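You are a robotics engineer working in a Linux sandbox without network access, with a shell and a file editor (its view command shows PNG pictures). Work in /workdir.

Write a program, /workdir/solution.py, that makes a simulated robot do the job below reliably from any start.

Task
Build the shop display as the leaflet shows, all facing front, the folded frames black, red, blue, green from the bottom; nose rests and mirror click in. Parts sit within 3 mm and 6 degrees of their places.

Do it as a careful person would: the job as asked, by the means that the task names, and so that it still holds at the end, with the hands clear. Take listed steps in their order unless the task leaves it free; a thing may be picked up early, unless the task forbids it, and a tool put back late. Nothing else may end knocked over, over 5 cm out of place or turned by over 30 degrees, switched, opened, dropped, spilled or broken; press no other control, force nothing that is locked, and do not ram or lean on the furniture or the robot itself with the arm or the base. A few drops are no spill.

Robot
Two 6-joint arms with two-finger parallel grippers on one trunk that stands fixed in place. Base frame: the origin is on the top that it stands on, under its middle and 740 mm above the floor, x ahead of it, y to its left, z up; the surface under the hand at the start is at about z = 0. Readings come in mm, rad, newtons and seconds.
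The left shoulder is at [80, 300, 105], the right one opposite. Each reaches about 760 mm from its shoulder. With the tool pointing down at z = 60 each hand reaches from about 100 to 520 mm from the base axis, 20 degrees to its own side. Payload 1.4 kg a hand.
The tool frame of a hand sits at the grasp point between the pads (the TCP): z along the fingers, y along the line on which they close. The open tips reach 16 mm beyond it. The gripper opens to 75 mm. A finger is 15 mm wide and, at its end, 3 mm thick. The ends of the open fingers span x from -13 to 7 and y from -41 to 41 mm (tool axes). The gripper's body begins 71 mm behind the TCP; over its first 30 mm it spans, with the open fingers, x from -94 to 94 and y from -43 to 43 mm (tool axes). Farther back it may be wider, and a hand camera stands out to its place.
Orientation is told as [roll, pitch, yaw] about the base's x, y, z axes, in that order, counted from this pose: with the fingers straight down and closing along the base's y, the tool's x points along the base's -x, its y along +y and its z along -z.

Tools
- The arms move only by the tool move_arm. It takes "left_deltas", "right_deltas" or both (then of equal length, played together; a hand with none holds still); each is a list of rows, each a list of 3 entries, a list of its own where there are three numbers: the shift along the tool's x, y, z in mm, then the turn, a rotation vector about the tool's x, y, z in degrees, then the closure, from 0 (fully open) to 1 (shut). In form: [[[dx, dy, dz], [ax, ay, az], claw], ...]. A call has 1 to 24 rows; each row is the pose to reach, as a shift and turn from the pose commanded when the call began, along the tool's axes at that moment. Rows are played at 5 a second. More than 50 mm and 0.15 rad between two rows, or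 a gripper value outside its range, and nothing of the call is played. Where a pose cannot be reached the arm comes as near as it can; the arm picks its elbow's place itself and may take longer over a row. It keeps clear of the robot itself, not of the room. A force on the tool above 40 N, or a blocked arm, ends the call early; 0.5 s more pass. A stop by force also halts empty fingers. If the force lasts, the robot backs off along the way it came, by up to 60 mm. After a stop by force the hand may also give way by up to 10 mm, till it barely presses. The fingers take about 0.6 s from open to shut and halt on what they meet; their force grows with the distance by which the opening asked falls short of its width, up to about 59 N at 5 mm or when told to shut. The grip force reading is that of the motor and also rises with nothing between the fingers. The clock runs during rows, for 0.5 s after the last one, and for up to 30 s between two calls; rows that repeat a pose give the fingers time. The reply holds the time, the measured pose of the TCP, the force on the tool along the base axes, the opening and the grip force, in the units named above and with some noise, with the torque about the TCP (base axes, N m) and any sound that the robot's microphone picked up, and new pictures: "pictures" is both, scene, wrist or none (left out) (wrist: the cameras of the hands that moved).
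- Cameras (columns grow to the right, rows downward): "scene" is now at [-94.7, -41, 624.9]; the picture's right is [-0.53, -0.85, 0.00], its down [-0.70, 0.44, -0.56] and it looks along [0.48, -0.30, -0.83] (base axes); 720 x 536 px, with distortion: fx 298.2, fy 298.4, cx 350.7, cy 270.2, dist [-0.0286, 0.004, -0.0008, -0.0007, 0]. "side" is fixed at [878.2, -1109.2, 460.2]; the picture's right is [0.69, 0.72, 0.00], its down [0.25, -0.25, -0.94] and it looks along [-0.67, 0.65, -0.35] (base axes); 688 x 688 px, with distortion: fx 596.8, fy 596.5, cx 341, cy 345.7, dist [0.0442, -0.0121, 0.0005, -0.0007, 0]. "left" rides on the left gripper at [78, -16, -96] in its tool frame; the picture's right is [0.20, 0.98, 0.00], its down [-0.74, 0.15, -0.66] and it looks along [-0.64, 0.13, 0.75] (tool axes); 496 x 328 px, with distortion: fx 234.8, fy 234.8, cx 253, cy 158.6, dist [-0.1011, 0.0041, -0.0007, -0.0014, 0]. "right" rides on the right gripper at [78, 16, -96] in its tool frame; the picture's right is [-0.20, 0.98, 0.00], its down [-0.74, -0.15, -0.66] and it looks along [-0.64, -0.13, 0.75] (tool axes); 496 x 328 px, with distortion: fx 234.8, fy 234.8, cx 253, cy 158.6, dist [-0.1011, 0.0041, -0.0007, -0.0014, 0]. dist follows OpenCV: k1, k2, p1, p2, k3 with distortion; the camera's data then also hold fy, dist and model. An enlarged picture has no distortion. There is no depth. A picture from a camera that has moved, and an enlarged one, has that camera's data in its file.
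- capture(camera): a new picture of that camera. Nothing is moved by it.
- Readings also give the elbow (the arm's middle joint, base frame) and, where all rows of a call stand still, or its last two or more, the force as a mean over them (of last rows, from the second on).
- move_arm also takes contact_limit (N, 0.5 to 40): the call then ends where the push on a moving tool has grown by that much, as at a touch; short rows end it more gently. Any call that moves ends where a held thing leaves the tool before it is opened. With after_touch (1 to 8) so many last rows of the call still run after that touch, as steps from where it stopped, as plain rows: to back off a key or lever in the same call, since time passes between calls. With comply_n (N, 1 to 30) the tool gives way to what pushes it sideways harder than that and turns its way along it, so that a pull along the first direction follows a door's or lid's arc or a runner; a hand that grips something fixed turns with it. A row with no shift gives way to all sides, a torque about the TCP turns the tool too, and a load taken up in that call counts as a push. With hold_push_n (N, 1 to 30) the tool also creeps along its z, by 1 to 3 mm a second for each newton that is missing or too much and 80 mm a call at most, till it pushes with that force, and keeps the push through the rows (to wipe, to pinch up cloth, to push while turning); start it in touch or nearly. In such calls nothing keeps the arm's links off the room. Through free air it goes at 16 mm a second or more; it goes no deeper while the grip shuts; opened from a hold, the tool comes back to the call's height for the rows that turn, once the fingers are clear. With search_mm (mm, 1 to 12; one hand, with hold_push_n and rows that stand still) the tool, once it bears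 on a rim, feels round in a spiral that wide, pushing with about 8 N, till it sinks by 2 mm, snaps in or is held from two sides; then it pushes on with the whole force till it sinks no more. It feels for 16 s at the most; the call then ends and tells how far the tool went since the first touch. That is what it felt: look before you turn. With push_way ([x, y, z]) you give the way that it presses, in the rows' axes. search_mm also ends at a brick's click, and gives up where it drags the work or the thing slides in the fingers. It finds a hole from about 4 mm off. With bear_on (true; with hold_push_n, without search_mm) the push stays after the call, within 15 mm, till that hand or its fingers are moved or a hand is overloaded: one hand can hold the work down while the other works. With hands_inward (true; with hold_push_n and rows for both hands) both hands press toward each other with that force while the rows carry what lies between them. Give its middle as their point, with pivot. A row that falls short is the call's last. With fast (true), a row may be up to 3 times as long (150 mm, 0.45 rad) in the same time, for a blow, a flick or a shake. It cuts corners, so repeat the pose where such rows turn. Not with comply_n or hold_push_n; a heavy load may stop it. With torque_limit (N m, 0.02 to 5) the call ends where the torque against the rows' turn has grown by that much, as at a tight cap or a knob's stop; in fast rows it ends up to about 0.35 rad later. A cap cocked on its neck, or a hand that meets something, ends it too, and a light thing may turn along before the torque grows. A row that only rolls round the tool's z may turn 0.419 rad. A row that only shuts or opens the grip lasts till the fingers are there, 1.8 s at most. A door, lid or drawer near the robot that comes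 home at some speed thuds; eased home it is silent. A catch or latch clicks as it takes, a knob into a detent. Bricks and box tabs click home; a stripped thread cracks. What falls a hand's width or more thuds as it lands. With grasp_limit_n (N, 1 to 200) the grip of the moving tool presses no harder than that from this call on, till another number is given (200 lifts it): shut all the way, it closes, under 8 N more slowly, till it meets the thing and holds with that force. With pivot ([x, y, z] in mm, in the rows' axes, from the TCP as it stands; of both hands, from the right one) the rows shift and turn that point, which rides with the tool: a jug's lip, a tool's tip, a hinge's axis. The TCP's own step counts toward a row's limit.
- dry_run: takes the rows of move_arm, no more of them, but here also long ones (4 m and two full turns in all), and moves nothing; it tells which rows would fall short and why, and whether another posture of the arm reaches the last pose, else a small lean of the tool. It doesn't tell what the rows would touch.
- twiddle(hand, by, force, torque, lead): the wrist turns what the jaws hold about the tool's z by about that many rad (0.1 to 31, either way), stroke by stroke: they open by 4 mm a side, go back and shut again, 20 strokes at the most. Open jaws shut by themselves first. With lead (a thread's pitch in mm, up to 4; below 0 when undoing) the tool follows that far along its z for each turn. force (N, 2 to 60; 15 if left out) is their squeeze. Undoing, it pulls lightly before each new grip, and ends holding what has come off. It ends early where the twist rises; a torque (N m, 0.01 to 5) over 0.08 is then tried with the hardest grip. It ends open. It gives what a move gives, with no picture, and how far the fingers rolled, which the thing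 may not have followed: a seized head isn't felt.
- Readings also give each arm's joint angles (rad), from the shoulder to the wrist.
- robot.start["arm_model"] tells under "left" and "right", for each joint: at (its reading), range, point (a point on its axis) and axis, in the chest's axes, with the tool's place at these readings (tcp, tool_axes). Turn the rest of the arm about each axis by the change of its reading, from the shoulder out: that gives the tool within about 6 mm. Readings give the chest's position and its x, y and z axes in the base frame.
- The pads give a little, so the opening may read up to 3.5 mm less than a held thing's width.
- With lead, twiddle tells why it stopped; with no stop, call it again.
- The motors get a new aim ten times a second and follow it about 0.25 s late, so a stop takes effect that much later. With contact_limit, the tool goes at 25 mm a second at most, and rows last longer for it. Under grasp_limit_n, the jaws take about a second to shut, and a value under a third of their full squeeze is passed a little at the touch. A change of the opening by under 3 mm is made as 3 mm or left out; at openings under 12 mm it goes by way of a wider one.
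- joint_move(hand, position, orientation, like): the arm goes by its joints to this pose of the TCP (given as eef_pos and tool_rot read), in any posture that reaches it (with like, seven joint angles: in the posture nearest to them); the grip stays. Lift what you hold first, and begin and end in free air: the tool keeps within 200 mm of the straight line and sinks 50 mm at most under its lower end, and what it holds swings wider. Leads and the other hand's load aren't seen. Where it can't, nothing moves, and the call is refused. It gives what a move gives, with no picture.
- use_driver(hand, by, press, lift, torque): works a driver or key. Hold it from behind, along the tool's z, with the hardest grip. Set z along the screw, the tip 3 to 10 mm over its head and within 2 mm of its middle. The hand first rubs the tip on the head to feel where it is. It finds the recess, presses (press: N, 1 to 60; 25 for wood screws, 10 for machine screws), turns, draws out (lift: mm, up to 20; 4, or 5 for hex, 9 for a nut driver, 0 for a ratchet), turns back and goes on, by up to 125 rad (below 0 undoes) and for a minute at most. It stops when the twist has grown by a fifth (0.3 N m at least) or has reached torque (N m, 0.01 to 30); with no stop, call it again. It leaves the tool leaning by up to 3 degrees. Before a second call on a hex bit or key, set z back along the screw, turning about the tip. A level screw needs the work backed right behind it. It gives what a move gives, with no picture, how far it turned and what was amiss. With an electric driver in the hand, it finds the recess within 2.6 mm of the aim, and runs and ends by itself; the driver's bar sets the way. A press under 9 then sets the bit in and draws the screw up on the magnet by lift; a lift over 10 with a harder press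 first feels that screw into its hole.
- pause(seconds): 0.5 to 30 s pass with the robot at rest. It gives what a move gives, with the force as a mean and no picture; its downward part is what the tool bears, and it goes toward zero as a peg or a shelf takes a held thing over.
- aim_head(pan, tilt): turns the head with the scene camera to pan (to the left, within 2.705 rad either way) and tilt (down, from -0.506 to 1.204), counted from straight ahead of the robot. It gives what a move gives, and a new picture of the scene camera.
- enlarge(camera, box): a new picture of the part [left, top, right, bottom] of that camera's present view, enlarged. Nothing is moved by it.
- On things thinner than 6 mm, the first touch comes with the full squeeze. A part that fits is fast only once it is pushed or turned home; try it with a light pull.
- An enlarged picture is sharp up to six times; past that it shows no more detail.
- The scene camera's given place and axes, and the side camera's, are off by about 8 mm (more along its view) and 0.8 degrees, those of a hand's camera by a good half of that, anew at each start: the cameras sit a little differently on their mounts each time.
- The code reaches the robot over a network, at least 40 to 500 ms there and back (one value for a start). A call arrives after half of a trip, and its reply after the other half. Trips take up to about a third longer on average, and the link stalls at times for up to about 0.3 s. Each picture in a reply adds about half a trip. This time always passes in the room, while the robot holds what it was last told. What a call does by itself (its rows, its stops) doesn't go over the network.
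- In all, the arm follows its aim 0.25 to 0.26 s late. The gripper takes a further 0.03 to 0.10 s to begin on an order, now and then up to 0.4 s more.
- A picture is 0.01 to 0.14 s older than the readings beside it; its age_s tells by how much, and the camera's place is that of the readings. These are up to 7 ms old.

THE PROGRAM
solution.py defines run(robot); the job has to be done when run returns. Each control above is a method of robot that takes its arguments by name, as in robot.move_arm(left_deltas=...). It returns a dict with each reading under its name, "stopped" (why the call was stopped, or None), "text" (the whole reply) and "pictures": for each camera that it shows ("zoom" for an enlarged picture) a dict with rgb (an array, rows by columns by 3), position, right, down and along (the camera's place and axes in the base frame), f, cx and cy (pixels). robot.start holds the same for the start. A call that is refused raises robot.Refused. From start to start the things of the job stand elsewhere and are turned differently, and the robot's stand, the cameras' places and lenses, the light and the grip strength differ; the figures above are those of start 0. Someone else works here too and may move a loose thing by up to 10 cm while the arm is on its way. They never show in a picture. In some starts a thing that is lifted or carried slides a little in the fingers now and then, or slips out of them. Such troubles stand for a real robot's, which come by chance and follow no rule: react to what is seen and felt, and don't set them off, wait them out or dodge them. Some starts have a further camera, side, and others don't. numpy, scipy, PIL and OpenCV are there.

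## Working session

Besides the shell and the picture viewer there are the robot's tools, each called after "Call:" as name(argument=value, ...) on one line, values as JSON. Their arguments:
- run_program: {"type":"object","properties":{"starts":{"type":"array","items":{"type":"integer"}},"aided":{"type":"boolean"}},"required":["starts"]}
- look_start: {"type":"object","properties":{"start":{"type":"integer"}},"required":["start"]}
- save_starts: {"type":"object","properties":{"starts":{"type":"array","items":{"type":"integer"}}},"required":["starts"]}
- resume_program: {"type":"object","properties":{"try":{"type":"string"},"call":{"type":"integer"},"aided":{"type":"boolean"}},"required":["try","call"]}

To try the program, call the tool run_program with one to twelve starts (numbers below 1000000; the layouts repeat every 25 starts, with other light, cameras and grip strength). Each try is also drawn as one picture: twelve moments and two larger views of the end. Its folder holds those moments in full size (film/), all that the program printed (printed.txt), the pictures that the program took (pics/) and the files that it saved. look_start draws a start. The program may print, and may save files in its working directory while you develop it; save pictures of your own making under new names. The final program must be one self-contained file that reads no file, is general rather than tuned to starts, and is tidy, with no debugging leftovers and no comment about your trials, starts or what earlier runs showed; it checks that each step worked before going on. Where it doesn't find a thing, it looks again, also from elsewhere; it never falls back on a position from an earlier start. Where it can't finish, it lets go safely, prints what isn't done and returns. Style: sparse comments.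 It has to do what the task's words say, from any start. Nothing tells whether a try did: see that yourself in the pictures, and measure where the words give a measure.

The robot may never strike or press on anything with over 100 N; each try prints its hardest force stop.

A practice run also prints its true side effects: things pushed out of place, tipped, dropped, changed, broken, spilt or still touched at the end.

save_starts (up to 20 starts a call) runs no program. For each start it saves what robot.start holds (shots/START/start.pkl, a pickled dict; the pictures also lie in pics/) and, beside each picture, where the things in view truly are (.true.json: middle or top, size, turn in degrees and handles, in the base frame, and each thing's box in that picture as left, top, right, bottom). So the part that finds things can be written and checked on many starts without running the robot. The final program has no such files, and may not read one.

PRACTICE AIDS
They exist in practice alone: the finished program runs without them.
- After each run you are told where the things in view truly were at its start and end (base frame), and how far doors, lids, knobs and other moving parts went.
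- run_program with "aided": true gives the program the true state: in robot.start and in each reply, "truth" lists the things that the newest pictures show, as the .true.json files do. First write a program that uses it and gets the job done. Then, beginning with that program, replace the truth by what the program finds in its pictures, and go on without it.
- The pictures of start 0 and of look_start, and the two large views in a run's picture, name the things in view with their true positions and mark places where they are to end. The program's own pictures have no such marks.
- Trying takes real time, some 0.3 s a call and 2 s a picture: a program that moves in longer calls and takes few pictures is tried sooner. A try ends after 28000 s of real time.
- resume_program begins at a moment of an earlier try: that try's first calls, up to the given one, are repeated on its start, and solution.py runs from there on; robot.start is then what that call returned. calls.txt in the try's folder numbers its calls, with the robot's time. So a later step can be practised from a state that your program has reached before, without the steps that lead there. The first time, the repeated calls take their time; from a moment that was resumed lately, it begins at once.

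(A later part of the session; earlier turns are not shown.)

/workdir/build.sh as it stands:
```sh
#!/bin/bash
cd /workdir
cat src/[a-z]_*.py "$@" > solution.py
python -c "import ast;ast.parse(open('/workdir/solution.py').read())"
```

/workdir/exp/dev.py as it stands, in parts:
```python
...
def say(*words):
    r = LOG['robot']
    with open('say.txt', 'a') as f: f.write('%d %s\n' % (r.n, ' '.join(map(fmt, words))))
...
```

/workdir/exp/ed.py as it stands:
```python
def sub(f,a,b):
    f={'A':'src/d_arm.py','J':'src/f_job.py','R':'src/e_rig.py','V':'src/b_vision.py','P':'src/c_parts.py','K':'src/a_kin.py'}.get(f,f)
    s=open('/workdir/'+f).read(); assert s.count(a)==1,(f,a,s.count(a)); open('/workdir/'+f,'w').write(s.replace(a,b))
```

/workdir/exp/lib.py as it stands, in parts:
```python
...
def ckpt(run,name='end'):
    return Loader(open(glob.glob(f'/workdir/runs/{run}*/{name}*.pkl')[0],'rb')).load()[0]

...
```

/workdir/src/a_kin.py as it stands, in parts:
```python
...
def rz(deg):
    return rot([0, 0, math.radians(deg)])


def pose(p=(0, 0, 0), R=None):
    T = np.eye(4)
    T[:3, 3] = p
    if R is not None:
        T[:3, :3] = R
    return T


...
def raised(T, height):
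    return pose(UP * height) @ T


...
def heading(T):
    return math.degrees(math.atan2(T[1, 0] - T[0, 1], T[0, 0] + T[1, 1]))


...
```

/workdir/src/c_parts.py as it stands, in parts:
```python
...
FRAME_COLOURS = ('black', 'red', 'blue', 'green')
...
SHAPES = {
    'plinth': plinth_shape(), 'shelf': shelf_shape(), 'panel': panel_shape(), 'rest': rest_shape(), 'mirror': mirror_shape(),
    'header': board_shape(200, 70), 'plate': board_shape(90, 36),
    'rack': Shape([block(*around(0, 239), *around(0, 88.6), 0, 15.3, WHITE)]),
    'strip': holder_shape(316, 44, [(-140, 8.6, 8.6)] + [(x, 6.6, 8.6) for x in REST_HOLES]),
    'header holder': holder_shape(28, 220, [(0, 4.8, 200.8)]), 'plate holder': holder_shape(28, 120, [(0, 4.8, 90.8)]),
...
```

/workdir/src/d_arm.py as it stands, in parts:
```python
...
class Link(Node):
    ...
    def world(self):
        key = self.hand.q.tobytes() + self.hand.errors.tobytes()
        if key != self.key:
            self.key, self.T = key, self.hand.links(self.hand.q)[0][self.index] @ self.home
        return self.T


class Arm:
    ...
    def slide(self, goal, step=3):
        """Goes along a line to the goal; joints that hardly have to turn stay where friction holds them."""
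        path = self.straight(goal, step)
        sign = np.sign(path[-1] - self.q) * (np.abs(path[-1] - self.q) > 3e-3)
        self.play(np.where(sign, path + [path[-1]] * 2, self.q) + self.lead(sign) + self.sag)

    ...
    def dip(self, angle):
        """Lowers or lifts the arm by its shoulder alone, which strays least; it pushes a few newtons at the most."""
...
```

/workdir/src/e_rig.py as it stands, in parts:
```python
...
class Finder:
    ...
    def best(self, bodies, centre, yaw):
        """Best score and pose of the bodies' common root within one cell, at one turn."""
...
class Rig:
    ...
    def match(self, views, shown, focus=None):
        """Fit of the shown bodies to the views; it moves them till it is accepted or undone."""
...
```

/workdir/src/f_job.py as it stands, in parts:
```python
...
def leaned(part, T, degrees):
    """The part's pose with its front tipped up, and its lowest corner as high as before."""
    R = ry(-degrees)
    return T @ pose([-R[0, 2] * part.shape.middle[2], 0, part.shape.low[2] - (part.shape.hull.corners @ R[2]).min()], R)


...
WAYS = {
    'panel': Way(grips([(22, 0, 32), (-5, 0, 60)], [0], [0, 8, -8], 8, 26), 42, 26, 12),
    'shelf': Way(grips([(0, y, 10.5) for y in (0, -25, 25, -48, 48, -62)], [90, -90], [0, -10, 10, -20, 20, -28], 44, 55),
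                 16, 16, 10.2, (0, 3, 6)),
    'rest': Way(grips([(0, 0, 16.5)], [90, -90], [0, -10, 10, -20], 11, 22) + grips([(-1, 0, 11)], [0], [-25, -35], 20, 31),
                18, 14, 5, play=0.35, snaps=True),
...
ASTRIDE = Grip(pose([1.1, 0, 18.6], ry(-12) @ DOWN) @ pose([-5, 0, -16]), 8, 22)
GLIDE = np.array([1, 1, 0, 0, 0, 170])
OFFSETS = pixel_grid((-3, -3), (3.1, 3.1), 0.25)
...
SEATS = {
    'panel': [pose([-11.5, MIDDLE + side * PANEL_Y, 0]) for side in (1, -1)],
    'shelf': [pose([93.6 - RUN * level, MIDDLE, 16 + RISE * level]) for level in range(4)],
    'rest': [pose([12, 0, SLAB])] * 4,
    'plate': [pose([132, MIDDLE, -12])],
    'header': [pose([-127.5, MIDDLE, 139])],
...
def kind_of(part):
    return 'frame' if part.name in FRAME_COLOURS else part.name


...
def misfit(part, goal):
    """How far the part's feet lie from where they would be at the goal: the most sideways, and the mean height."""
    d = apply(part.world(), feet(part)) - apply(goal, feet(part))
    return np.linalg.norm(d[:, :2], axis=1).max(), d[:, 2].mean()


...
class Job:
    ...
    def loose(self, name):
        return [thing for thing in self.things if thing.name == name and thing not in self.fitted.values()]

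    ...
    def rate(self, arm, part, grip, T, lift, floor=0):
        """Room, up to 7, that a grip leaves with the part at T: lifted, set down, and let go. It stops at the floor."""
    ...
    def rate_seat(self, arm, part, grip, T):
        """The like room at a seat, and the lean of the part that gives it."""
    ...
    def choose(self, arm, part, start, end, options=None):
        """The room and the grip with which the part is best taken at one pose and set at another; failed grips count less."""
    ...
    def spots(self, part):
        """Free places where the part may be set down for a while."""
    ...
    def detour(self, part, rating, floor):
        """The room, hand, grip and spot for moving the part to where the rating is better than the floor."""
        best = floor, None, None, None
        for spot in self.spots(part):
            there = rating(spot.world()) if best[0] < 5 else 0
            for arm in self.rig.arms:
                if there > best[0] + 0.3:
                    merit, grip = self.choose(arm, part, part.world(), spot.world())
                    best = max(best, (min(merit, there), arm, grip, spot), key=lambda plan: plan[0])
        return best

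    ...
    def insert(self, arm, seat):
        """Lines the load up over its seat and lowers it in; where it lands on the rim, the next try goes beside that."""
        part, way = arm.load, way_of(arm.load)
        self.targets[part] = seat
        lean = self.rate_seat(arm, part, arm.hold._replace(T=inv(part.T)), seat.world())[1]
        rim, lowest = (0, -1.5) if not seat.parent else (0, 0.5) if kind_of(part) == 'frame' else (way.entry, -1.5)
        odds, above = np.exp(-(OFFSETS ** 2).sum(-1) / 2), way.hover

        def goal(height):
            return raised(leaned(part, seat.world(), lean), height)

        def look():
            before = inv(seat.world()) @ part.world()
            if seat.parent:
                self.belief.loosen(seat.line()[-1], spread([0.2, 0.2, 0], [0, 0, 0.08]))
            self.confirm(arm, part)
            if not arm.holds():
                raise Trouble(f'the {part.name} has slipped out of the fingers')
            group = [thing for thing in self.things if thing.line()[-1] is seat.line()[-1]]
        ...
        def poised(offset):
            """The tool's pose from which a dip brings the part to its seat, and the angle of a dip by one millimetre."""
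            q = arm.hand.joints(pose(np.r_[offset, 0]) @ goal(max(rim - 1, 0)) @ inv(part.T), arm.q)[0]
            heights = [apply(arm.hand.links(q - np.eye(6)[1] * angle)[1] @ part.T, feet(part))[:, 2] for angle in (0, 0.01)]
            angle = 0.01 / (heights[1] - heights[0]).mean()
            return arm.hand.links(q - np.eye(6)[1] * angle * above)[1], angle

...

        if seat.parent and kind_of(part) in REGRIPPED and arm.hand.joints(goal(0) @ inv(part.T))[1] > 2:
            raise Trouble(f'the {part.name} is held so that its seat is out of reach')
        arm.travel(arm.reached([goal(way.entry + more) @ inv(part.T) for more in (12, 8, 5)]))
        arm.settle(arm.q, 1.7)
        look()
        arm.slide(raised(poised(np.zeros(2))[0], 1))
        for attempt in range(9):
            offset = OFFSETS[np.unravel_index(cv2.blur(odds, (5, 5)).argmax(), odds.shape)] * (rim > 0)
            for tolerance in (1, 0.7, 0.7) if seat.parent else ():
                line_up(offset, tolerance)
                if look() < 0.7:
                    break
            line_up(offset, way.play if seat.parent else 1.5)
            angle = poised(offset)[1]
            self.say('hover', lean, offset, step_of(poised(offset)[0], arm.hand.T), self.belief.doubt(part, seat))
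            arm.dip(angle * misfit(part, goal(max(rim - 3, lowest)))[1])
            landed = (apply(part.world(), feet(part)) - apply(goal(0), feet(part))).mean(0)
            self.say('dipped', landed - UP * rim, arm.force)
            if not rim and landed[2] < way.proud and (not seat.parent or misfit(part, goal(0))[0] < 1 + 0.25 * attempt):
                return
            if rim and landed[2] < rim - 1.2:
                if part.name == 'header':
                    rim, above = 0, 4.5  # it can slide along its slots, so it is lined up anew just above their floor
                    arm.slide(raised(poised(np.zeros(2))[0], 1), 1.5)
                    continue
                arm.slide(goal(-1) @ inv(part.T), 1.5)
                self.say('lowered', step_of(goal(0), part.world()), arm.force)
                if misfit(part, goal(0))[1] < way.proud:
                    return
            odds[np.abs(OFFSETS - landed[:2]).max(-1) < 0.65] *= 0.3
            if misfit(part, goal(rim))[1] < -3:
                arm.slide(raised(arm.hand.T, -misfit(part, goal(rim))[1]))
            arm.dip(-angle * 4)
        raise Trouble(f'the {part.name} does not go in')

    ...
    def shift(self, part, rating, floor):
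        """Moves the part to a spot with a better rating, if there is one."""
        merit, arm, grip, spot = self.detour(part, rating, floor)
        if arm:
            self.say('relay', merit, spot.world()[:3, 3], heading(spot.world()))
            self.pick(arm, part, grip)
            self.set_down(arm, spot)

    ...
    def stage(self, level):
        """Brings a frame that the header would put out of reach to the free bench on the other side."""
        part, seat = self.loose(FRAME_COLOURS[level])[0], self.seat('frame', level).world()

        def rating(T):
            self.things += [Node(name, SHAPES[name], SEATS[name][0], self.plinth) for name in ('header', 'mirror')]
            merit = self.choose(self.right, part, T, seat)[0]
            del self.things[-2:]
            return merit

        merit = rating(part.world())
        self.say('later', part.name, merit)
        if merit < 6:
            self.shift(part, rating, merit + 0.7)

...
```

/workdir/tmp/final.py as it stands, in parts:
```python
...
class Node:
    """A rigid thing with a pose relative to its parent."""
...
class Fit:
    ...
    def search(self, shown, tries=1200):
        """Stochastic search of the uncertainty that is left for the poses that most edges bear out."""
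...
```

```bash
cd /workdir && for r in runs/04[0-2]_start* runs/039_start*; do echo -n "$r: "; grep -h -E "later|relay|plan (black|red|blue|green)" $r/say.txt | awk '{ if ($2=="later") printf "L%s %s  ", substr($3,1,3), $4; else if ($2=="relay") printf "R%s  ", $3; else printf "P%s %s  ", substr($3,1,3), $4 }'; echo; done
```

```text
runs/040_start162: Lbla 6.99  Lred 2.90  R7.00  Lblu 7.00  Lgre 7.00  Pbla 7.00  Pred 7.00  Pblu 7.00  Pgre 7.00  
runs/040_start163: Lbla 7.00  Lred 0.50  R7.00  Lblu 7.00  Lgre 1.45  R7.00  Pbla 7.00  Pred 7.00  Pblu 7.00  Pgre 7.00  
runs/040_start164: Lbla 7.00  Lred 0.50  R7.00  Lblu 7.00  Lgre 7.00  Pbla 7.00  Pred 7.00  Pblu 7.00  Pgre 7.00  
runs/040_start165: Lbla 7.00  Lred 7.00  Lblu 7.00  Lgre 6.54  Pbla 7.00  Pred 7.00  Pblu 7.00  Pgre 7.00  
runs/040_start166: Lbla 7.00  Lred 0.50  R6.58  Lblu 7.00  Lgre 0.50  R7.00  Pbla 7.00  Pred 7.00  Pblu 7.00  Pgre 7.00  
runs/040_start167: 
runs/040_start168: Lbla 7.00  Lred 0.50  R7.00  Lblu 7.00  Lgre 0.50  R7.00  Pbla 7.00  Pred 7.00  Pblu 7.00  Pgre 7.00  
runs/040_start169: Lbla 7.00  Lred 0.50  R6.88  Lred 7.00  Lblu 7.00  Lgre 7.00  Pbla 7.00  Pred 7.00  Pblu 7.00  Pgre 7.00  
runs/040_start170: Lbla 7.00  Lred 7.00  Lblu 7.00  Lgre 6.79  Pbla 7.00  Pred 7.00  Pblu 7.00  Pgre 6.97  
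runs/040_start171: Lbla 7.00  Lred 2.43  R7.00  Lblu 7.00  Lgre 3.86  R7.00  Pbla 7.00  Pred 7.00  Pblu 7.00  Pgre 7.00  
runs/040_start172: R5.44  Lbla 7.00  Lred 1.57  R7.00  Lblu 7.00  Lgre 0.50  R7.00  Pbla 7.00  Pred 7.00  Pblu 7.00  Pgre 7.00  
runs/040_start173: Lbla 7.00  Lred 0.50  R6.69  Lblu 7.00  Lgre 3.20  R7.00  Pbla 7.00  Pred 7.00  Pblu 7.00  Pgre 7.00  
runs/041_start175: Lbla 7.00  Lred 4.29  R7.00  Lblu 7.00  Lgre 3.41  R6.72  Pbla 7.00  Pred 7.00  Pblu 7.00  Pgre 7.00  
runs/041_start176: Lbla 7.00  Lred 0.50  R7.00  Lblu 7.00  Lgre 0.50  R7.00  Pbla 7.00  Pred 7.00  Pblu 7.00  Pgre 7.00  
runs/041_start177: Lbla 7.00  Lred 0.50  R7.00  Lblu 7.00  Lgre 7.00  Pbla 7.00  Pred 7.00  Pblu 7.00  Pgre 7.00  
runs/041_start178: Lbla 7.00  Lred 6.67  Lblu 7.00  Lgre 2.25  R6.46  Pbla 7.00  Pred 6.80  Pblu 7.00  Pgre 6.43  
runs/041_start179: Lbla 7.00  Lred 0.50  R7.00  Lblu 7.00  Lgre 0.50  R6.77  Pbla 7.00  Pred 7.00  Pblu 7.00  Pgre 6.92  
runs/041_start180: Lbla 7.00  Lred 0.50  R7.00  Lblu 7.00  Lgre 0.50  R7.00  Pbla 7.00  Pred 7.00  Pblu 7.00  Pgre 7.00  
runs/041_start181: Lbla 7.00  Lred 1.94  R7.00  Lblu 7.00  Lgre 7.00  Pbla 7.00  Pred 7.00  Pblu 7.00  Pgre 7.00  
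runs/041_start182: R7.00  Lbla 7.00  Lred 0.50  R7.00  Lred 7.00  Lblu 7.00  Lgre 0.50  R7.00  Pbla 7.00  Pred 7.00  Pblu 7.00  Pgre 7.00  
runs/041_start183: Lbla 7.00  Lred 0.50  R7.00  Lblu 7.00  Lgre 7.00  Pbla 7.00  Pred 7.00  Pblu 7.00  Pgre 7.00  
runs/041_start184: Lbla 7.00  Lred 0.50  R7.00  Lblu 7.00  Lgre 0.50  R7.00  Pbla 7.00  Pred 7.00  Pblu 7.00  Pgre 7.00  
runs/041_start185: Lbla 7.00  Lred 0.50  R7.00  Lblu 7.00  Lgre 7.00  Pbla 7.00  Pred 7.00  Pblu 7.00  Pgre 7.00  
runs/041_start186: Lbla 7.00  Lred 7.00  Lblu 7.00  Lgre 7.00  Pbla 7.00  Pred 7.00  Pblu 7.00  Pgre 7.00  
runs/042_start187: Lbla 7.00  Lred 3.67  R7.00  Lblu 7.00  Lgre 7.00  Pbla 7.00  Pred 7.00  Pblu 7.00  Pgre 7.00  
runs/042_start188: Lbla 7.00  Lred 0.50  R7.00  Lblu 7.00  Lgre 1.13  R7.00  Pbla 7.00  Pred 7.00  Pblu 7.00  Pgre 7.00  
runs/042_start189: Lbla 7.00  Lred 0.50  R7.00  Lblu 7.00  Lgre 7.00  Pbla 7.00  Pred 7.00  Pblu 7.00  Pgre 6.95  
runs/042_start190: Lbla 7.00  Lred 7.00  Lblu 7.00  Lgre 7.00  Pbla 7.00  Pred 7.00  Pblu 7.00  Pgre 7.00  
runs/042_start191: Lbla 7.00  Lred 0.50  R5.68  Lred 7.00  Lblu 7.00  Lgre 0.50  R7.00  Pbla 7.00  Pred 7.00  Pblu 7.00  Pgre 7.00  
runs/042_start192: Lbla 7.00  Lred 5.00  Lblu 7.00  Lgre 2.21  R7.00  Pbla 7.00  Pred 5.05  Pred 7.00  Pblu 7.00  Pgre 7.00  
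runs/042_start193: Lbla 7.00  Lred 0.50  R7.00  Lblu 7.00  Lgre 0.50  R6.88  Pbla 7.00  Pred 7.00  Pblu 7.00  Pgre 5.68  
runs/042_start194: Lbla 7.00  Lred 0.50  R6.78  Lblu 7.00  Lgre 6.80  Pbla 7.00  Pred 7.00  Pblu 7.00  Pgre 6.78  
runs/042_start195: Lbla 7.00  Lred 7.00  Lblu 7.00  Lgre 6.25  Pbla 7.00  Pred 7.00  Pblu 7.00  Pgre 6.98  Pgre 7.00  
runs/042_start196: Lbla 7.00  Lred 2.70  R7.00  Lblu 7.00  Lgre 5.48  Pbla 7.00  Pred 7.00  Pblu 7.00  Pgre 4.44  
runs/042_start197: R5.30  Lbla 7.00  Lred 0.97  R7.00  Lblu 7.00  Lgre 0.50  R7.00  Pbla 7.00  Pred 7.00  Pblu 7.00  Pgre 7.00  
runs/042_start198: Lbla 7.00  Lred 0.50  R5.29  Lred 7.00  Lblu 7.00  Lgre 3.53  R7.00  Pbla 7.00  Pred 7.00  Pblu 7.00  Pgre 7.00  
runs/039_start150: Lbla 7.00  Lred 4.55  Lblu 7.00  Lgre 3.02  R7.00  Pbla 7.00  Pred 4.39  Pblu 7.00  Pgre 7.00  
runs/039_start151: R5.38  R7.00  Lbla 7.00  Lred 0.50  R7.00  Lblu 7.00  Lgre 0.50  R7.00  Pbla 7.00  Pred 7.00  Pblu 7.00  Pgre 7.00  
runs/039_start152: Lbla 7.00  Lred 0.50  R7.00  Lblu 7.00  Lgre 7.00  Pbla 7.00  Pred 7.00  Pblu 7.00  Pgre 7.00  
runs/039_start153: Lbla 7.00  Lred 6.42  Lblu 7.00  Lgre 2.49  R5.93  Pbla 7.00  Pred 6.92  Pblu 7.00  Pgre 6.21  
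runs/039_start154: Lbla 7.00  Lred 0.50  R7.00  Lblu 7.00  Lgre 0.50  R7.00  Pbla 7.00  Pred 7.00  Pblu 7.00  Pgre 7.00  
runs/039_start155: Lbla 7.00  Lred 0.50  R7.00  Lblu 7.00  Lgre 0.50  R7.00  Pbla 7.00  Pred 7.00  Pblu 7.00  Pgre 7.00  
runs/039_start156: Lbla 7.00  Lred 2.18  R7.00  Lblu 7.00  Lgre 6.87  Pbla 7.00  Pred 7.00  Pblu 7.00  Pgre 7.00  
runs/039_start157: R7.00  Lbla 7.00  Lred 0.50  R7.00  Lblu 7.00  Lgre 0.50  R7.00  Pbla 7.00  Pred 7.00  Pblu 7.00  Pgre 7.00  
runs/039_start158: Lbla 7.00  Lred 0.50  R7.00  Lblu 7.00  Lgre 6.99  Pbla 7.00  Pred 7.00  Pblu 7.00  Pgre 7.00  
runs/039_start159: Lbla 7.00  Lred 0.50  R7.00  Lblu 7.00  Lgre 0.50  R7.00  Pbla 7.00  Pred 7.00  Pblu 7.00  Pgre 7.00  
runs/039_start160: Lbla 7.00  Lred 0.50  R7.00  Lblu 7.00  Lgre 7.00  Pbla 7.00  Pred 7.00  Pblu 7.00  Pgre 7.00  
runs/039_start161: Lbla 7.00  Lred 7.00  Lblu 7.00  Lgre 6.92  Pbla 7.00  Pred 7.00  Pblu 7.00  Pgre 7.00  
```

```bash
cd /workdir/exp && cat > dt.py <<'EOF'
from lib import *
import sys
Job.say=lambda *a: None
def gname(g):
    if g is None: return None
    T=g.T@pose([0,0,8]); z=T[:3,2]
    return 'y%.0f tilt%.0f'%(T[1,3], math.degrees(math.atan2(z[1],-z[2])))
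for run,k,level in [('042_start192','15',1),('039_start150','15',1),('042_start196','17',3)]:
    job=ckpt(run,'ckpt_'+k); job.rated.clear()
    part,seat=job.loose(FRAME_COLOURS[level])[0], job.seat('frame',level).world()
    def rating(T):
        job.things += [Node(name, SHAPES[name], SEATS[name][0], job.plinth) for name in ('header', 'mirror')]
        m = job.choose(job.right, part, T, seat)
        del job.things[-2:]
        return m
    m=rating(part.world())
    print(run, part.name, part.world()[:3,3], heading(part.world()), m[0], gname(m[1]))
    print('  pick:', ' '.join('%s:%.1f'%(gname(g),job.rate(job.right,part,g,part.world(),12)) for g in WAYS['frame'].grips))
    print('  seat:', ' '.join('%s:%.1f'%(gname(g),job.rate_seat(job.right,part,g,seat)[0]) for g in WAYS['frame'].grips))
    for spot in job.spots(part):
        th=rating(spot.world())
        c=job.choose(job.right,part,part.world(),spot.world())
        print('   ',spot.world()[:2,3],'there %.1f'%th[0],gname(th[1]),'move %.1f'%c[0],gname(c[1]))
EOF
python dt.py
```

```text
042_start192 red [ 434.92 -661.42   -0.01] 8.900684091331035 5.0 y48 tilt-45
  pick: y-48 tilt-15:-97.4 y48 tilt-15:7.0 y-48 tilt-25:-13.5 y-48 tilt-5:-182.1 y-58 tilt-15:-115.0 y48 tilt-25:7.0 y48 tilt-5:-6.8 y58 tilt-15:7.0 y-48 tilt-35:7.0 y-58 tilt-25:-30.5 y-58 tilt-5:-200.4 y48 tilt-35:7.0 y58 tilt-25:7.0 y58 tilt-5:-3.1 y-48 tilt-45:7.0 y-58 tilt-35:7.0 y48 tilt-45:7.0 y58 tilt-35:7.0 y-58 tilt-45:7.0 y58 tilt-45:-1.3
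  seat: y-48 tilt-15:7.0 y48 tilt-15:7.0 y-48 tilt-25:7.0 y-48 tilt-5:7.0 y-58 tilt-15:7.0 y48 tilt-25:7.0 y48 tilt-5:7.0 y58 tilt-15:7.0 y-48 tilt-35:7.0 y-58 tilt-25:7.0 y-58 tilt-5:7.0 y48 tilt-35:7.0 y58 tilt-25:7.0 y58 tilt-5:7.0 y-48 tilt-45:7.0 y-58 tilt-35:7.0 y48 tilt-45:5.0 y58 tilt-35:7.0 y-58 tilt-45:7.0 y58 tilt-45:1.5
    [ 215. -113.] there 7.0 y-48 tilt-15 move 7.0 y48 tilt-15
    [215. -96.] there 7.0 y-48 tilt-15 move 7.0 y48 tilt-15
    [215. -79.] there 7.0 y-48 tilt-15 move 7.0 y48 tilt-15
    [215. -62.] there 7.0 y-48 tilt-15 move 7.0 y48 tilt-15
    [215. -45.] there 7.0 y-48 tilt-15 move 7.0 y48 tilt-15
    [215. -28.] there 7.0 y-48 tilt-15 move 7.0 y48 tilt-15
    [215. -11.] there 7.0 y-48 tilt-15 move 7.0 y48 tilt-15
    [215.   6.] there 7.0 y-48 tilt-15 move 7.0 y48 tilt-15
    [215.  23.] there 7.0 y-48 tilt-15 move 7.0 y48 tilt-15
    [215.  40.] there 7.0 y-48 tilt-15 move 7.0 y48 tilt-15
    [ 245. -130.] there 7.0 y-48 tilt-15 move 7.0 y48 tilt-15
    [ 245. -113.] there 7.0 y-48 tilt-15 move 7.0 y48 tilt-15
    [245. -96.] there 7.0 y-48 tilt-15 move 7.0 y48 tilt-15
    [245. -79.] there 7.0 y-48 tilt-15 move 7.0 y48 tilt-15
    [245. -62.] there 7.0 y-48 tilt-15 move 7.0 y48 tilt-15
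    [245. -45.] there 7.0 y-48 tilt-15 move 7.0 y48 tilt-15
    [245. -28.] there 7.0 y-48 tilt-15 move 7.0 y48 tilt-15
    [245. -11.] there 7.0 y-48 tilt-15 move 7.0 y48 tilt-15
    [245.   6.] there 7.0 y-48 tilt-15 move 7.0 y48 tilt-15
    [245.  23.] there 7.0 y-48 tilt-15 move 7.0 y48 tilt-15
    [245.  40.] there 7.0 y-48 tilt-15 move 7.0 y48 tilt-15
039_start150 red [ 433.91 -636.22   -0.01] 0.710039513382742 4.545474300828076 y58 tilt-35
  pick: y-48 tilt-15:-50.7 y48 tilt-15:7.0 y-48 tilt-25:-10.2 y-48 tilt-5:-123.8 y-58 tilt-15:-66.3 y48 tilt-25:7.0 y48 tilt-5:-2.5 y58 tilt-15:7.0 y-48 tilt-35:7.0 y-58 tilt-25:-19.5 y-58 tilt-5:-140.3 y48 tilt-35:7.0 y58 tilt-25:7.0 y58 tilt-5:4.8 y-48 tilt-45:7.0 y-58 tilt-35:7.0 y48 tilt-45:1.2 y58 tilt-35:7.0 y-58 tilt-45:7.0 y58 tilt-45:-0.1
  seat: y-48 tilt-15:7.0 y48 tilt-15:7.0 y-48 tilt-25:7.0 y-48 tilt-5:7.0 y-58 tilt-15:7.0 y48 tilt-25:7.0 y48 tilt-5:7.0 y58 tilt-15:7.0 y-48 tilt-35:7.0 y-58 tilt-25:7.0 y-58 tilt-5:7.0 y48 tilt-35:7.0 y58 tilt-25:7.0 y58 tilt-5:7.0 y-48 tilt-45:7.0 y-58 tilt-35:7.0 y48 tilt-45:0.0 y58 tilt-35:6.0 y-58 tilt-45:7.0 y58 tilt-45:0.0
    [ 215. -130.] there 7.0 y-48 tilt-15 move 7.0 y48 tilt-15
    [ 215. -113.] there 7.0 y-48 tilt-15 move 7.0 y48 tilt-15
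    [215. -96.] there 7.0 y-48 tilt-15 move 7.0 y48 tilt-15
    [215. -79.] there 7.0 y-48 tilt-15 move 7.0 y48 tilt-15
    [ 245. -130.] there 7.0 y-48 tilt-15 move 7.0 y48 tilt-15
    [ 245. -113.] there 7.0 y-48 tilt-15 move 7.0 y48 tilt-15
    [245. -96.] there 7.0 y-48 tilt-15 move 7.0 y48 tilt-15
    [245. -79.] there 7.0 y-48 tilt-15 move 7.0 y48 tilt-15
    [245. -62.] there 7.0 y-48 tilt-15 move 7.0 y48 tilt-15
    [245. -45.] there 7.0 y-48 tilt-15 move 7.0 y48 tilt-15
    [245. -28.] there 7.0 y-48 tilt-15 move 7.0 y48 tilt-15
    [245. -11.] there 7.0 y-48 tilt-15 move 7.0 y48 tilt-15
    [245.   6.] there 7.0 y-48 tilt-15 move 7.0 y48 tilt-15
    [245.  23.] there 7.0 y-48 tilt-15 move 7.0 y48 tilt-15
    [245.  40.] there 7.0 y-48 tilt-15 move 7.0 y48 tilt-15
042_start196 green [ 362.49 -724.05   -0.01] 13.396009594171169 5.482135236810578 y-48 tilt-45
  pick: y-48 tilt-15:-108.2 y48 tilt-15:7.0 y-48 tilt-25:-13.2 y-48 tilt-5:-203.4 y-58 tilt-15:-128.6 y48 tilt-25:7.0 y48 tilt-5:-3.0 y58 tilt-15:7.0 y-48 tilt-35:7.0 y-58 tilt-25:-32.8 y-58 tilt-5:-224.0 y48 tilt-35:7.0 y58 tilt-25:7.0 y58 tilt-5:-2.3 y-48 tilt-45:7.0 y-58 tilt-35:7.0 y48 tilt-45:7.0 y58 tilt-35:7.0 y-58 tilt-45:7.0 y58 tilt-45:7.0
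  seat: y-48 tilt-15:7.0 y48 tilt-15:0.0 y-48 tilt-25:7.0 y-48 tilt-5:6.0 y-58 tilt-15:7.0 y48 tilt-25:0.0 y48 tilt-5:0.2 y58 tilt-15:0.0 y-48 tilt-35:7.0 y-58 tilt-25:7.0 y-58 tilt-5:6.0 y48 tilt-35:0.0 y58 tilt-25:0.0 y58 tilt-5:0.0 y-48 tilt-45:7.0 y-58 tilt-35:7.0 y48 tilt-45:0.0 y58 tilt-35:0.0 y-58 tilt-45:7.0 y58 tilt-45:0.0
    [215. -79.] there 7.0 y-48 tilt-15 move 7.0 y48 tilt-15
    [215. -62.] there 7.0 y-48 tilt-15 move 7.0 y48 tilt-15
    [215. -45.] there 7.0 y-48 tilt-15 move 7.0 y48 tilt-15
    [215. -28.] there 7.0 y-48 tilt-15 move 7.0 y48 tilt-15
    [215. -11.] there 7.0 y-48 tilt-15 move 7.0 y48 tilt-15
    [215.   6.] there 7.0 y-48 tilt-15 move 7.0 y48 tilt-15
    [215.  23.] there 7.0 y-48 tilt-15 move 7.0 y48 tilt-15
    [215.  40.] there 7.0 y-48 tilt-15 move 6.2 y48 tilt-15
    [245. -79.] there 7.0 y-48 tilt-15 move 7.0 y48 tilt-15
    [245. -62.] there 7.0 y-48 tilt-15 move 7.0 y48 tilt-15
    [245. -45.] there 7.0 y-48 tilt-15 move 7.0 y48 tilt-15
    [245. -28.] there 7.0 y-48 tilt-15 move 7.0 y48 tilt-15
    [245. -11.] there 7.0 y-48 tilt-15 move 7.0 y48 tilt-15
    [245.   6.] there 7.0 y-48 tilt-15 move 7.0 y48 tilt-15
    [245.  23.] there 7.0 y-48 tilt-15 move 7.0 y48 tilt-15
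    [245.  40.] there 7.0 y-48 tilt-15 move 7.0 y48 tilt-15
```

```bash
cd /workdir && python - <<'EOF'
import glob,re,numpy as np
np.set_printoptions(precision=2,suppress=True)
R={}
for f in sorted(glob.glob('runs/0[34][0-9]_start*/say.txt')):
    if not re.search(r'0(38|39|40|41|42)_',f): continue
    for l in open(f):
        m=re.match(r'\d+ seated (black|red|blue|green) \[(.*?)\|(.*?)\]',l)
        if m and 'inst' : R.setdefault(m[1],[]).append((f[5:17],cur,[float(x) for x in (m[2]+m[3]).split()]))
        m=re.match(r'\d+ == (\d+)',l)
        if m: cur=int(m[1])
for c,L in R.items():
    A=np.array([v for _,k,v in L if k>=20]); A=A[np.abs(A).max(1)<8]
    print(c,len(A),'mean',A.mean(0),'sd',A.std(0),'max',np.abs(A).max(0))
EOF
cat exp/chk.py; cat exp/fr.py; python exp/fr.py 042 | tail -60
```

```text
red 57 mean [-0.03 -0.02  0.5   0.13  0.09  0.15] sd [0.38 0.4  0.11 0.08 0.23 0.23] max [0.9 1.  0.7 0.3 0.6 0.8]
black 57 mean [-0.02  0.09  0.38  0.05  0.25  0.03] sd [0.32 0.37 0.07 0.1  0.15 0.2 ] max [0.7 0.9 0.5 0.2 0.5 0.4]
blue 57 mean [-0.17  0.1   0.53  0.22 -0.05  0.18] sd [0.38 0.42 0.09 0.13 0.21 0.21] max [1.3 0.9 0.8 0.6 0.5 0.6]
green 56 mean [-0.22  0.02  0.62  0.11  0.07  0.07] sd [0.42 0.5  0.25 0.24 0.32 0.31] max [1.1 1.1 2.  1.4 1.  0.9]
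"""Reads 'truly, at the end' lines on stdin; prints each part's offset from its seat in the plinth's axes."""
import sys,re,numpy as np
def check(things):
    p,pyaw=[(m,t) for n,m,t in things if 'plinth' in n][0]
    lv=[(93.6-58*k,-15,22+30*k+20) for k in range(4)]
    seats={'panel':[(-11.5,68,95),(-11.5,-98,95)],'shelf':lv,'header':[(-127.5,-15,194)],'plate':[(132,-15,25.5)],
           'rest':[(x+12,y,z+6) for x,y,z in lv],'frame':[(x+7.7,y,z+dz) for (x,y,z),dz in zip(lv,(21,20,23,21))]}
    sh=sorted([m for n,m,t in things if 'shelf' in n],key=lambda m:m[2])
    yaw=np.radians(pyaw-90)
    if len(sh)==4 and sh[0][2]>30:
        y2=np.arctan2(*np.polyfit(range(4),-np.array(sh)[:,1::-1],1)[0]); yaw=np.clip(y2,yaw-0.009,yaw+0.009)
    R=np.array([[np.cos(yaw),-np.sin(yaw),0],[np.sin(yaw),np.cos(yaw),0],[0,0,1]])
    out=[]
    for n,m,t in things:
        k=next((k for k in seats if k in n),None)
        if not k: continue
        l=R.T@(np.array(m)-[p[0],p[1],0]); d=min((l-s for s in seats[k]),key=np.linalg.norm)
        out.append((np.linalg.norm(d),k,d,t-pyaw))
    return out
if __name__=='__main__':
  for line in sys.stdin:
    things=[(n.strip(),eval(m),float(t)) for n,m,t in re.findall(r'([a-z ]+) middle (\[.*?\]), turned (-?[\d.]+)',line)]
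    if not things: continue
    out=check(things)
    print(line.split()[0],len(out),'parts; worst:',' '.join('%s %.1f[%.1f %.1f %.1f]'%(k,e,*d) for e,k,d,t in sorted(out,key=lambda o:-o[0])[:3]),'turn',max(abs(o[3]) for o in out))
import glob,sys,re
for d in sorted(sum((glob.glob(f'/workdir/runs/{r}*') for r in sys.argv[1:]),[])):
    cur=None; out=[]
    for l in open(d+'/say.txt'):
        w=l.split()
        if len(w)>2 and w[1]=='==':
            cur=w[5] if w[3]=='install' and w[4]=='frame' else None
            if cur: out.append('|'+cur)
        elif cur and len(w)>2 and w[1]=='dipped':
            v=re.findall(r'-?\d+\.?\d*',l.split(']')[0].split('[')[1]); v=list(map(float,v))
            out.append(('*%s(%.1f %.1f %.1f)'%(w[0],*v)) if v[2]>2.5 else '(%.1f)'%v[0])
    print(d[-12:],' '.join(out))
042_start187 |0 (0.1) |1 (0.2) |2 (-0.4) |3 (0.3)
042_start188 |0 (0.2) |1 (0.1) |2 (-0.3) |3 *931(1.1 -1.2 4.2) *942(0.6 -0.8 3.7) *952(0.3 -0.6 3.9) *965(1.9 -0.1 4.1) (-0.3)
042_start189 |0 (0.2) |1 (-0.2) |2 (0.2) |3 (-0.6)
042_start190 |0 (-0.5) |1 (-0.3) |2 (-0.2) |3 (-0.2)
042_start191 |0 (-0.4) |1 (0.1) |2 (-0.3) |3 (-0.2)
042_start192 |0 (-0.3) |1 (4.2) (0.1) |2 (0.4) |3 (-1.1) (0.3)
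042_start193 |0 (-0.1) |1 (-0.3) |2 (-0.1) |3 (-0.1)
042_start194 |0 (0.9) (0.5) |1 (0.6) |2 (-0.3) |3 (-0.2)
042_start195 |0 (0.0) |1 (0.4) |2 (-0.1) |3 *934(-0.9 -9.9 3.4) *944(-0.7 -9.5 3.2) *951(-0.3 -6.2 3.9) *961(-1.2 -7.4 2.9) *974(-0.2 -5.5 3.2) *988(-1.1 -8.7 2.6) *1003(-1.0 -7.6 2.8) *1015(-1.5 -8.6 2.9) *1023(-1.2 -7.8 2.5) (1.1) *1095(0.5 -1.3 4.3) *1107(0.3 0.9 4.3) *1124(0.0 0.1 4.0) *1135(-0.2 0.2 4.1) *1147(0.1 -0.6 3.8) *1157(0.9 -0.5 3.7) (-0.1)
042_start196 |0 (0.3) |1 (-0.1) |2 (-0.1) (0.1) |3 (0.2)
042_start197 |0 (-0.3) |1 (-0.1) |2 (-0.4) |3 (-0.2) (0.1)
042_start198 |0 (-0.1) |1 (-0.9) (0.4) |2 (-0.6) (-0.3) (0.6) |3 (-0.6)
```

```bash
cd /workdir/exp && python - <<'EOF'
from ed import sub
sub('J', "there = rating(spot.world()) if best[0] < 5 else 0", "there = 0 if best[1] and best[0] >= 5 else rating(spot.world())")
sub('J', """        if merit < 6:
            self.shift(part, rating, merit + 0.7)""", """        if merit < 6.4:
            self.shift(part, rating, merit + 0.25)""")
sub('J', "GLIDE = np.array(", "ASKEW = pose([0.5, 0, 0], rz(1.5))  # keeps the tip of a frame's outer temple off the shelf's rear lip\nGLIDE = np.array(")
sub('J', """        rim, lowest = (0, -1.5) if not seat.parent else (0, 0.5) if kind_of(part) == 'frame' else (way.entry, -1.5)
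        odds, above = np.exp(-(OFFSETS ** 2).sum(-1) / 2), way.hover

        def goal(height):
            return raised(leaned(part, seat.world(), lean), height)
""", """        on_show = seat.parent and kind_of(part) == 'frame'
        rim, lowest, skew = (0, 0.5, ASKEW) if on_show else (way.entry if seat.parent else 0, -1.5, pose())
        odds, above, ahead = np.exp(-(OFFSETS ** 2).sum(-1) / 2), way.hover, 0

        def goal(height):
            return raised(leaned(part, seat.world() @ skew, lean), height)
""")
sub('J', """odds.shape)] * (rim > 0)
""", """odds.shape)] * (rim > 0) + ahead * goal(0)[:2, 0]
""")
sub('J', """            if not rim and landed[2] < way.proud and (not seat.parent or misfit(part, goal(0))[0] < 1 + 0.25 * attempt):
                return
""", """            if not rim and landed[2] < way.proud and (not seat.parent or misfit(part, goal(0))[0] < 1 + 0.25 * attempt):
                return
            if on_show and landed[2] >= way.proud:
                ahead, above = 3, 7  # a temple has swung out; the frame goes down further ahead, and the lip folds it in
            elif ahead:
                ahead, above = 0, 1.2
                arm.slide(poised(np.zeros(2))[0], 1.5)
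                continue
""")
sub('J', "            arm.dip(-angle * 4)\n        raise", "            arm.dip(-angle * min(above, 4))\n        raise")
EOF
cd .. && sed -n 358,440p src/f_job.py; grep -n "def pose" -A6 src/a_kin.py; grep -n "class Node" -A30 src/b_vision.py
```

```text
    def insert(self, arm, seat):
        """Lines the load up over its seat and lowers it in; where it lands on the rim, the next try goes beside that."""
        part, way = arm.load, way_of(arm.load)
        self.targets[part] = seat
        lean = self.rate_seat(arm, part, arm.hold._replace(T=inv(part.T)), seat.world())[1]
        on_show = seat.parent and kind_of(part) == 'frame'
        rim, lowest, skew = (0, 0.5, ASKEW) if on_show else (way.entry if seat.parent else 0, -1.5, pose())
        odds, above, ahead = np.exp(-(OFFSETS ** 2).sum(-1) / 2), way.hover, 0

        def goal(height):
            return raised(leaned(part, seat.world() @ skew, lean), height)

        def look():
            before = inv(seat.world()) @ part.world()
            if seat.parent:
                self.belief.loosen(seat.line()[-1], spread([0.2, 0.2, 0], [0, 0, 0.08]))
            self.confirm(arm, part)
            if not arm.holds():
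                raise Trouble(f'the {part.name} has slipped out of the fingers')
            group = [thing for thing in self.things if thing.line()[-1] is seat.line()[-1]]
            if group and self.rig.latest.share(*group) < 0.4:
                self.doubt(group[0], f'the {group[0].name} is not where it should be')
            return misfit(part, seat.world() @ before)[0]

        def poised(offset):
            """The tool's pose from which a dip brings the part to its seat, and the angle of a dip by one millimetre."""
            q = arm.hand.joints(pose(np.r_[offset, 0]) @ goal(max(rim - 1, 0)) @ inv(part.T), arm.q)[0]
            heights = [apply(arm.hand.links(q - np.eye(6)[1] * angle)[1] @ part.T, feet(part))[:, 2] for angle in (0, 0.01)]
            angle = 0.01 / (heights[1] - heights[0]).mean()
            return arm.hand.links(q - np.eye(6)[1] * angle * above)[1], angle

        def line_up(offset, tolerance):
            """A load that is caught on something is lifted, and is lined up that much higher."""
            nonlocal above
            while not arm.trim(poised(offset)[0], -UP, apply(part.T, feet(part)), tolerance, dipping=True) and above < 13:
                self.say('note', 'caught', above)
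                above += 3
                arm.dip(-poised(offset)[1] * 4)
                look()

        if seat.parent and kind_of(part) in REGRIPPED and arm.hand.joints(goal(0) @ inv(part.T))[1] > 2:
            raise Trouble(f'the {part.name} is held so that its seat is out of reach')
        arm.travel(arm.reached([goal(way.entry + more) @ inv(part.T) for more in (12, 8, 5)]))
        arm.settle(arm.q, 1.7)
        look()
        arm.slide(raised(poised(np.zeros(2))[0], 1))
        for attempt in range(9):
            offset = OFFSETS[np.unravel_index(cv2.blur(odds, (5, 5)).argmax(), odds.shape)] * (rim > 0) + ahead * goal(0)[:2, 0]
            for tolerance in (1, 0.7, 0.7) if seat.parent else ():
                line_up(offset, tolerance)
                if look() < 0.7:
                    break
            line_up(offset, way.play if seat.parent else 1.5)
            angle = poised(offset)[1]
            self.say('hover', lean, offset, step_of(poised(offset)[0], arm.hand.T), self.belief.doubt(part, seat))
            arm.dip(angle * misfit(part, goal(max(rim - 3, lowest)))[1])
            landed = (apply(part.world(), feet(part)) - apply(goal(0), feet(part))).mean(0)
            self.say('dipped', landed - UP * rim, arm.force)
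            if not rim and landed[2] < way.proud and (not seat.parent or misfit(part, goal(0))[0] < 1 + 0.25 * attempt):
                return
            if on_show and landed[2] >= way.proud:
                ahead, above = 3, 7  # a temple has swung out; the frame goes down further ahead, and the lip folds it in
            elif ahead:
                ahead, above = 0, 1.2
                arm.slide(poised(np.zeros(2))[0], 1.5)
                continue
            if rim and landed[2] < rim - 1.2:
                if part.name == 'header':
                    rim, above = 0, 4.5  # it can slide along its slots, so it is lined up anew just above their floor
                    arm.slide(raised(poised(np.zeros(2))[0], 1), 1.5)
                    continue
                arm.slide(goal(-1) @ inv(part.T), 1.5)
                self.say('lowered', step_of(goal(0), part.world()), arm.force)
                if misfit(part, goal(0))[1] < way.proud:
                    return
            odds[np.abs(OFFSETS - landed[:2]).max(-1) < 0.65] *= 0.3
            if misfit(part, goal(rim))[1] < -3:
                arm.slide(raised(arm.hand.T, -misfit(part, goal(rim))[1]))
            arm.dip(-angle * min(above, 4))
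        raise Trouble(f'the {part.name} does not go in')

    def press(self, arm, part):
        """Pushes the part down, each time harder, till it is heard to snap in."""
37:def pose(p=(0, 0, 0), R=None):
38-    T = np.eye(4)
39-    T[:3, 3] = p
40-    if R is not None:
41-        T[:3, :3] = R
42-    return T
43-
174:class Node:
175-    """A rigid thing with a pose relative to its parent."""
176-
177-    def __init__(self, name, shape=None, T=None, parent=None):
178-        self.name, self.shape = name, shape
179-        self.T, self.parent = np.eye(4) if T is None else T, parent
180-
181-    def world(self):
182-        return self.T if self.parent is None else self.parent.world() @ self.T
183-
184-    def line(self):
185-        return [self] + (self.parent.line() if self.parent else [])
186-
187-    def attach(self, parent):
188-        W = self.world()
189-        self.parent, self.T = parent, W if parent is None else inv(parent.world()) @ W
190-
191-    def placed(self):
192-        return self.shape, self.world()
193-
194-    def sensitivity(self):
195-        return np.eye(6)
196-
197-    def correct(self, step):
198-        self.T = moved(self.T, step)
199-
200-
201-def trace(bodies, origin, rays):
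202-    """What each ray meets first: distance, body (-1 for the bench), expected colour, and what is known of it."""
203-    with np.errstate(divide='ignore'):
204-        depth = np.where(rays[:, 2] < 0, -origin[2] / rays[:, 2], 1e4) + 3
```

```bash
cd /workdir && ./build.sh exp/dev.py && ls runs/042_start188 | grep -E "ckpt_2|calls" && ls runs/042_start195 | grep -E "ckpt_2" && echo '{"stop":24,"from":"/workdir/runs/042_start188/ckpt_23_call887.pkl"}' > dev.json && sed -n 885,890p runs/042_start188/calls.txt | cut -c1-150
```

```text
calls.txt
ckpt_20_call757.pkl
ckpt_21_call802.pkl
ckpt_22_call846.pkl
ckpt_23_call887.pkl
ckpt_20_call731.pkl
ckpt_21_call783.pkl
ckpt_22_call827.pkl
ckpt_23_call871.pkl
885 1707.3 s enlarge
886 1707.6 s capture
887 1708.0 s enlarge
888 1715.8 s move_arm
889 1719.2 s move_arm
890 1723.0 s move_arm
```

Call:
resume_program(try="042_start188", call=887)

```text
start 188: the program ran to its end; ended at 1799 s after 50 calls; force stops 0; side effects: none; picture: runs/043_start188/film.png
truly, at the start (base frame, mm): display plinth middle [301.0, -347.0, 10.0], turned 90.0 degrees; stepped side panel middle [283.0, -558.0, 91.0], turned 90.0 degrees; stepped side panel middle [283.0, -502.0, 91.0], turned 90.0 degrees; display shelf middle [433.0, -45.0, 6.0], turned 92.0 degrees; new square frame middle [303.0, -684.0, 21.0], turned 81.0 degrees; display shelf middle [342.0, -78.0, 6.0], turned 100.0 degrees; new oval frame middle [426.0, -723.0, 20.0], turned 99.0 degrees; display shelf middle [262.0, -60.0, 6.0], turned 90.0 degrees; new round frame middle [205.0, -706.0, 23.0], turned 76.0 degrees; display shelf middle [172.0, -79.0, 6.0], turned 93.0 degrees; new square frame middle [360.0, -672.0, 21.0], turned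 80.0 degrees; header board middle [115.0, -65.0, 38.0], turned 90.0 degrees; name plate middle [115.0, -685.0, 21.0], turned 90.0 degrees; nose rest middle [205.0, 95.0, 20.0], turned 90.0 degrees; nose rest middle [270.0, 95.0, 20.0], turned 90.0 degrees; nose rest middle [335.0, 95.0, 20.0], turned 90.0 degrees
truly, at the end (base frame, mm): display plinth middle [301.0, -347.0, 10.0], turned 90.0 degrees; stepped side panel middle [289.0, -445.0, 95.0], turned 90.0 degrees; stepped side panel middle [289.0, -279.0, 95.0], turned 90.0 degrees; display shelf middle [395.0, -362.0, 42.0], turned 90.0 degrees; new square frame middle [403.0, -362.0, 63.0], turned 89.0 degrees; display shelf middle [336.0, -362.0, 72.0], turned 90.0 degrees; new oval frame middle [344.0, -362.0, 92.0], turned 90.0 degrees; display shelf middle [221.0, -361.0, 132.0], turned 90.0 degrees; new round frame middle [286.0, -361.0, 125.0], turned 90.0 degrees; display shelf middle [279.0, -362.0, 102.0], turned 90.0 degrees; new square frame middle [229.0, -362.0, 153.0], turned 91.0 degrees; header board middle [173.0, -361.0, 194.0], turned 90.0 degrees; name plate middle [433.0, -362.0, 25.0], turned 90.0 degrees; nose rest middle [348.0, -362.0, 78.0], turned 89.0 degrees; nose rest middle [407.0, -362.0, 48.0], turned 90.0 degrees; nose rest middle [233.0, -361.0, 138.0], turned 89.0 degrees
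```

```bash
cd /workdir; cat runs/043_start188/say.txt | cut -c1-200; cat exp/fold.py
```

```text
887 == 23 install frame 3
887 plan green 7.00 [215.23 -79.82   0.22]
894   look 1.5s plinth:73/128 header:75/181 green:74/336 strip:99/247 panel:74/32 shelf:95/23 shelf:91/20 shelf:90/25 red:75/29
899   look 1.1s plinth:77/148 header:75/182 green:77/371 strip:97/351 panel:80/31 shelf:96/24 shelf:92/23 shelf:88/12 red:91/24
902 grasp green [-0.2 0.2 0.5 | 0.3 0.1 0.4]
903 closed 10.30
908   look 1.2s plinth:79/211 header:75/155 green:88/467 strip:96/375 panel:78/25 shelf:100/25 shelf:78/21 shelf:86/14 red:86/30
908 held [-0.8 1.0 1.0 | 0.2 -0.9 1.2]
915   look 3.7s mirror:66/37 rest:65/12 rack:100/55 panel:100/73 panel:92/132 header:96/374 plate:95/14 shelf:92/428 shelf:91/47 shelf:97/70 shelf:71/88 black:71/147 red:90/236 blue:81/322 green:88/60
920   look 4.2s mirror:67/38 rest:98/26 rest:100/14 rack:97/48 panel:97/80 panel:89/118 header:81/384 plate:95/14 shelf:89/648 shelf:89/64 shelf:97/64 shelf:84/148 black:69/111 red:88/245 blue:81/342 
925   look 5.3s mirror:70/38 rest:76/25 rest:91/11 rack:97/47 panel:98/82 panel:89/124 header:79/386 plate:95/14 shelf:87/479 shelf:85/61 shelf:98/66 shelf:82/135 black:68/112 red:88/244 blue:81/343 g
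929 hover 0 [0. 0.] [0.0 0.5 0.8 | 0.3 0.1 0.1] [0.26 0.28 0.25]
930 dipped [-0.18 -0.3   0.75] [-0.7 -0.7  0. ]
937   look 6.1s mirror:72/39 rest:58/31 rest:91/11 rack:100/55 panel:98/85 panel:92/158 header:91/357 plate:95/14 shelf:90/486 shelf:91/48 shelf:97/69 shelf:83/100 black:69/159 red:90/239 blue:83/387 
937 seated green [0.4 -0.6 0.5 | 0.1 0.3 1.0] 1.00 
from lib import *
import sys
SPEC={'black':(25.7, 19.1, 3.9, 30.4, (55, 48, 45), (25, 22, 20)),'red':(26.1, 17.5, 2.75, 28, (185, 35, 28), (100, 20, 15)),'blue':(24.7, 21, 2.1, 33, (50, 62, 150), (20, 25, 85)),'green':(25.7, 19.1, 3.9, 30.4, (45, 112, 55), (18, 55, 28))}
def pieces(half_width, half_height, squareness, bridge, top, side):
    paint = Paint(top, side, creases=False)
    t = (np.arange(16) + 0.5) * math.pi / 8
    y, z = (np.sign(v) * np.abs(v) ** (2 / squareness) for v in (np.cos(t), np.sin(t)))
    y, z = 34.6 + half_width * y, 1.95 + half_height * (1 + z)
    inner, outer = 35.6 - half_width, 32.6 + half_width
    solids = tube([(0, -inner, bridge - 2), (1, -3, bridge), (1, 3, bridge), (0, inner, bridge - 2)], (1.95, 2.3), paint)
    T=[]
    for s, fold in ((1, 8), (-1, 0)):
        hinge, along = np.array([-9.65, s * 66.1, 31.7]), rz(fold) @ [0, -s, 0] * [-1, 1, 1]
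        solids += tube(np.c_[-y ** 2 / 910, s * y, z], (1.95, 2.3), paint, closed=True)
        solids += tube([(-4, s * outer, 31.7), (-5, s * 66.5, 31.7), hinge], (2, 2.2), paint, (0, 0, 1))
        T.append((Shape(tube([d * along - [0, 0, drop] for d, drop in ((0, 0), (82, 0), (98, 7.2), (121, 29.6))], (2.6, 1.7), paint)),hinge))
    return Shape(solids),T
P={k:pieces(*v) for k,v in SPEC.items()}
def fold(run,n,name,show=None):
    rig,views,shown=state(run,n)
    part=[t for t in rig.things if t.name==name][0]
    if part not in shown: return None
    part.shape=P[name][0]
    kids=[Node('temple',s,pose(h),part) for s,h in P[name][1]]
    for k in kids: rig.belief.reset(k,spread(0.05,[0.05,0.05,4]))
    if isinstance(part.parent,Hand): rig.belief.loosen(part,in_grip(part,[1,0.5,1],[2,1,1]))
    rig.things+=kids; shown=shown+kids
    fit=rig.match(views,shown,part)
    fit.search(kids); fit.refine(shown,8); fit.refine(shown,4)
    a=[math.degrees(rotvec(k.T[:3,:3])[2]) for k in kids]
    i=fit.free.index(kids[0])
    g=step_of(inv(rig.right.hold.T),part.T) if isinstance(part.parent,Hand) else np.zeros(6)
    if show is not None: show.append(drawn(fit,views))
    return '%d outer %.1f (sd %.1f) inner %.1f  part %d/%d outer %d/%d inner %d/%d'%(n,8-a[0],math.degrees(fit.cov[6*i+5,6*i+5]**.5),a[1],100*fit.share(part),fit.laid(part),100*fit.share(kids[0]),fit.laid(kids[0]),100*fit.share(kids[1]),fit.laid(kids[1]))+('  grip %s %s y%d'%(g[:3].round(1),np.degrees(g[3:]).round(1),rig.right.hold.T[1,3]) if g.any() else '')
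if __name__=='__main__':
    run,name=sys.argv[1:3]; show=[]
    for n in sys.argv[3:]: print(fold(run,int(n),name,show))
    w=max(i.shape[1] for i in show)
    cv2.imwrite('/workdir/tmp/m.png',np.vstack([cv2.copyMakeBorder(i,0,0,0,w-i.shape[1],0) for i in show[-4:]])[:,:,::-1])
```

```bash
cd /workdir && echo '{"stop":24,"from":"/workdir/runs/042_start188/ckpt_23_call887.pkl","patch":"globals()[\"ASKEW\"]=pose([0,0,0],rz(-0.7))"}' > dev.json
```

```text
(no output)
```

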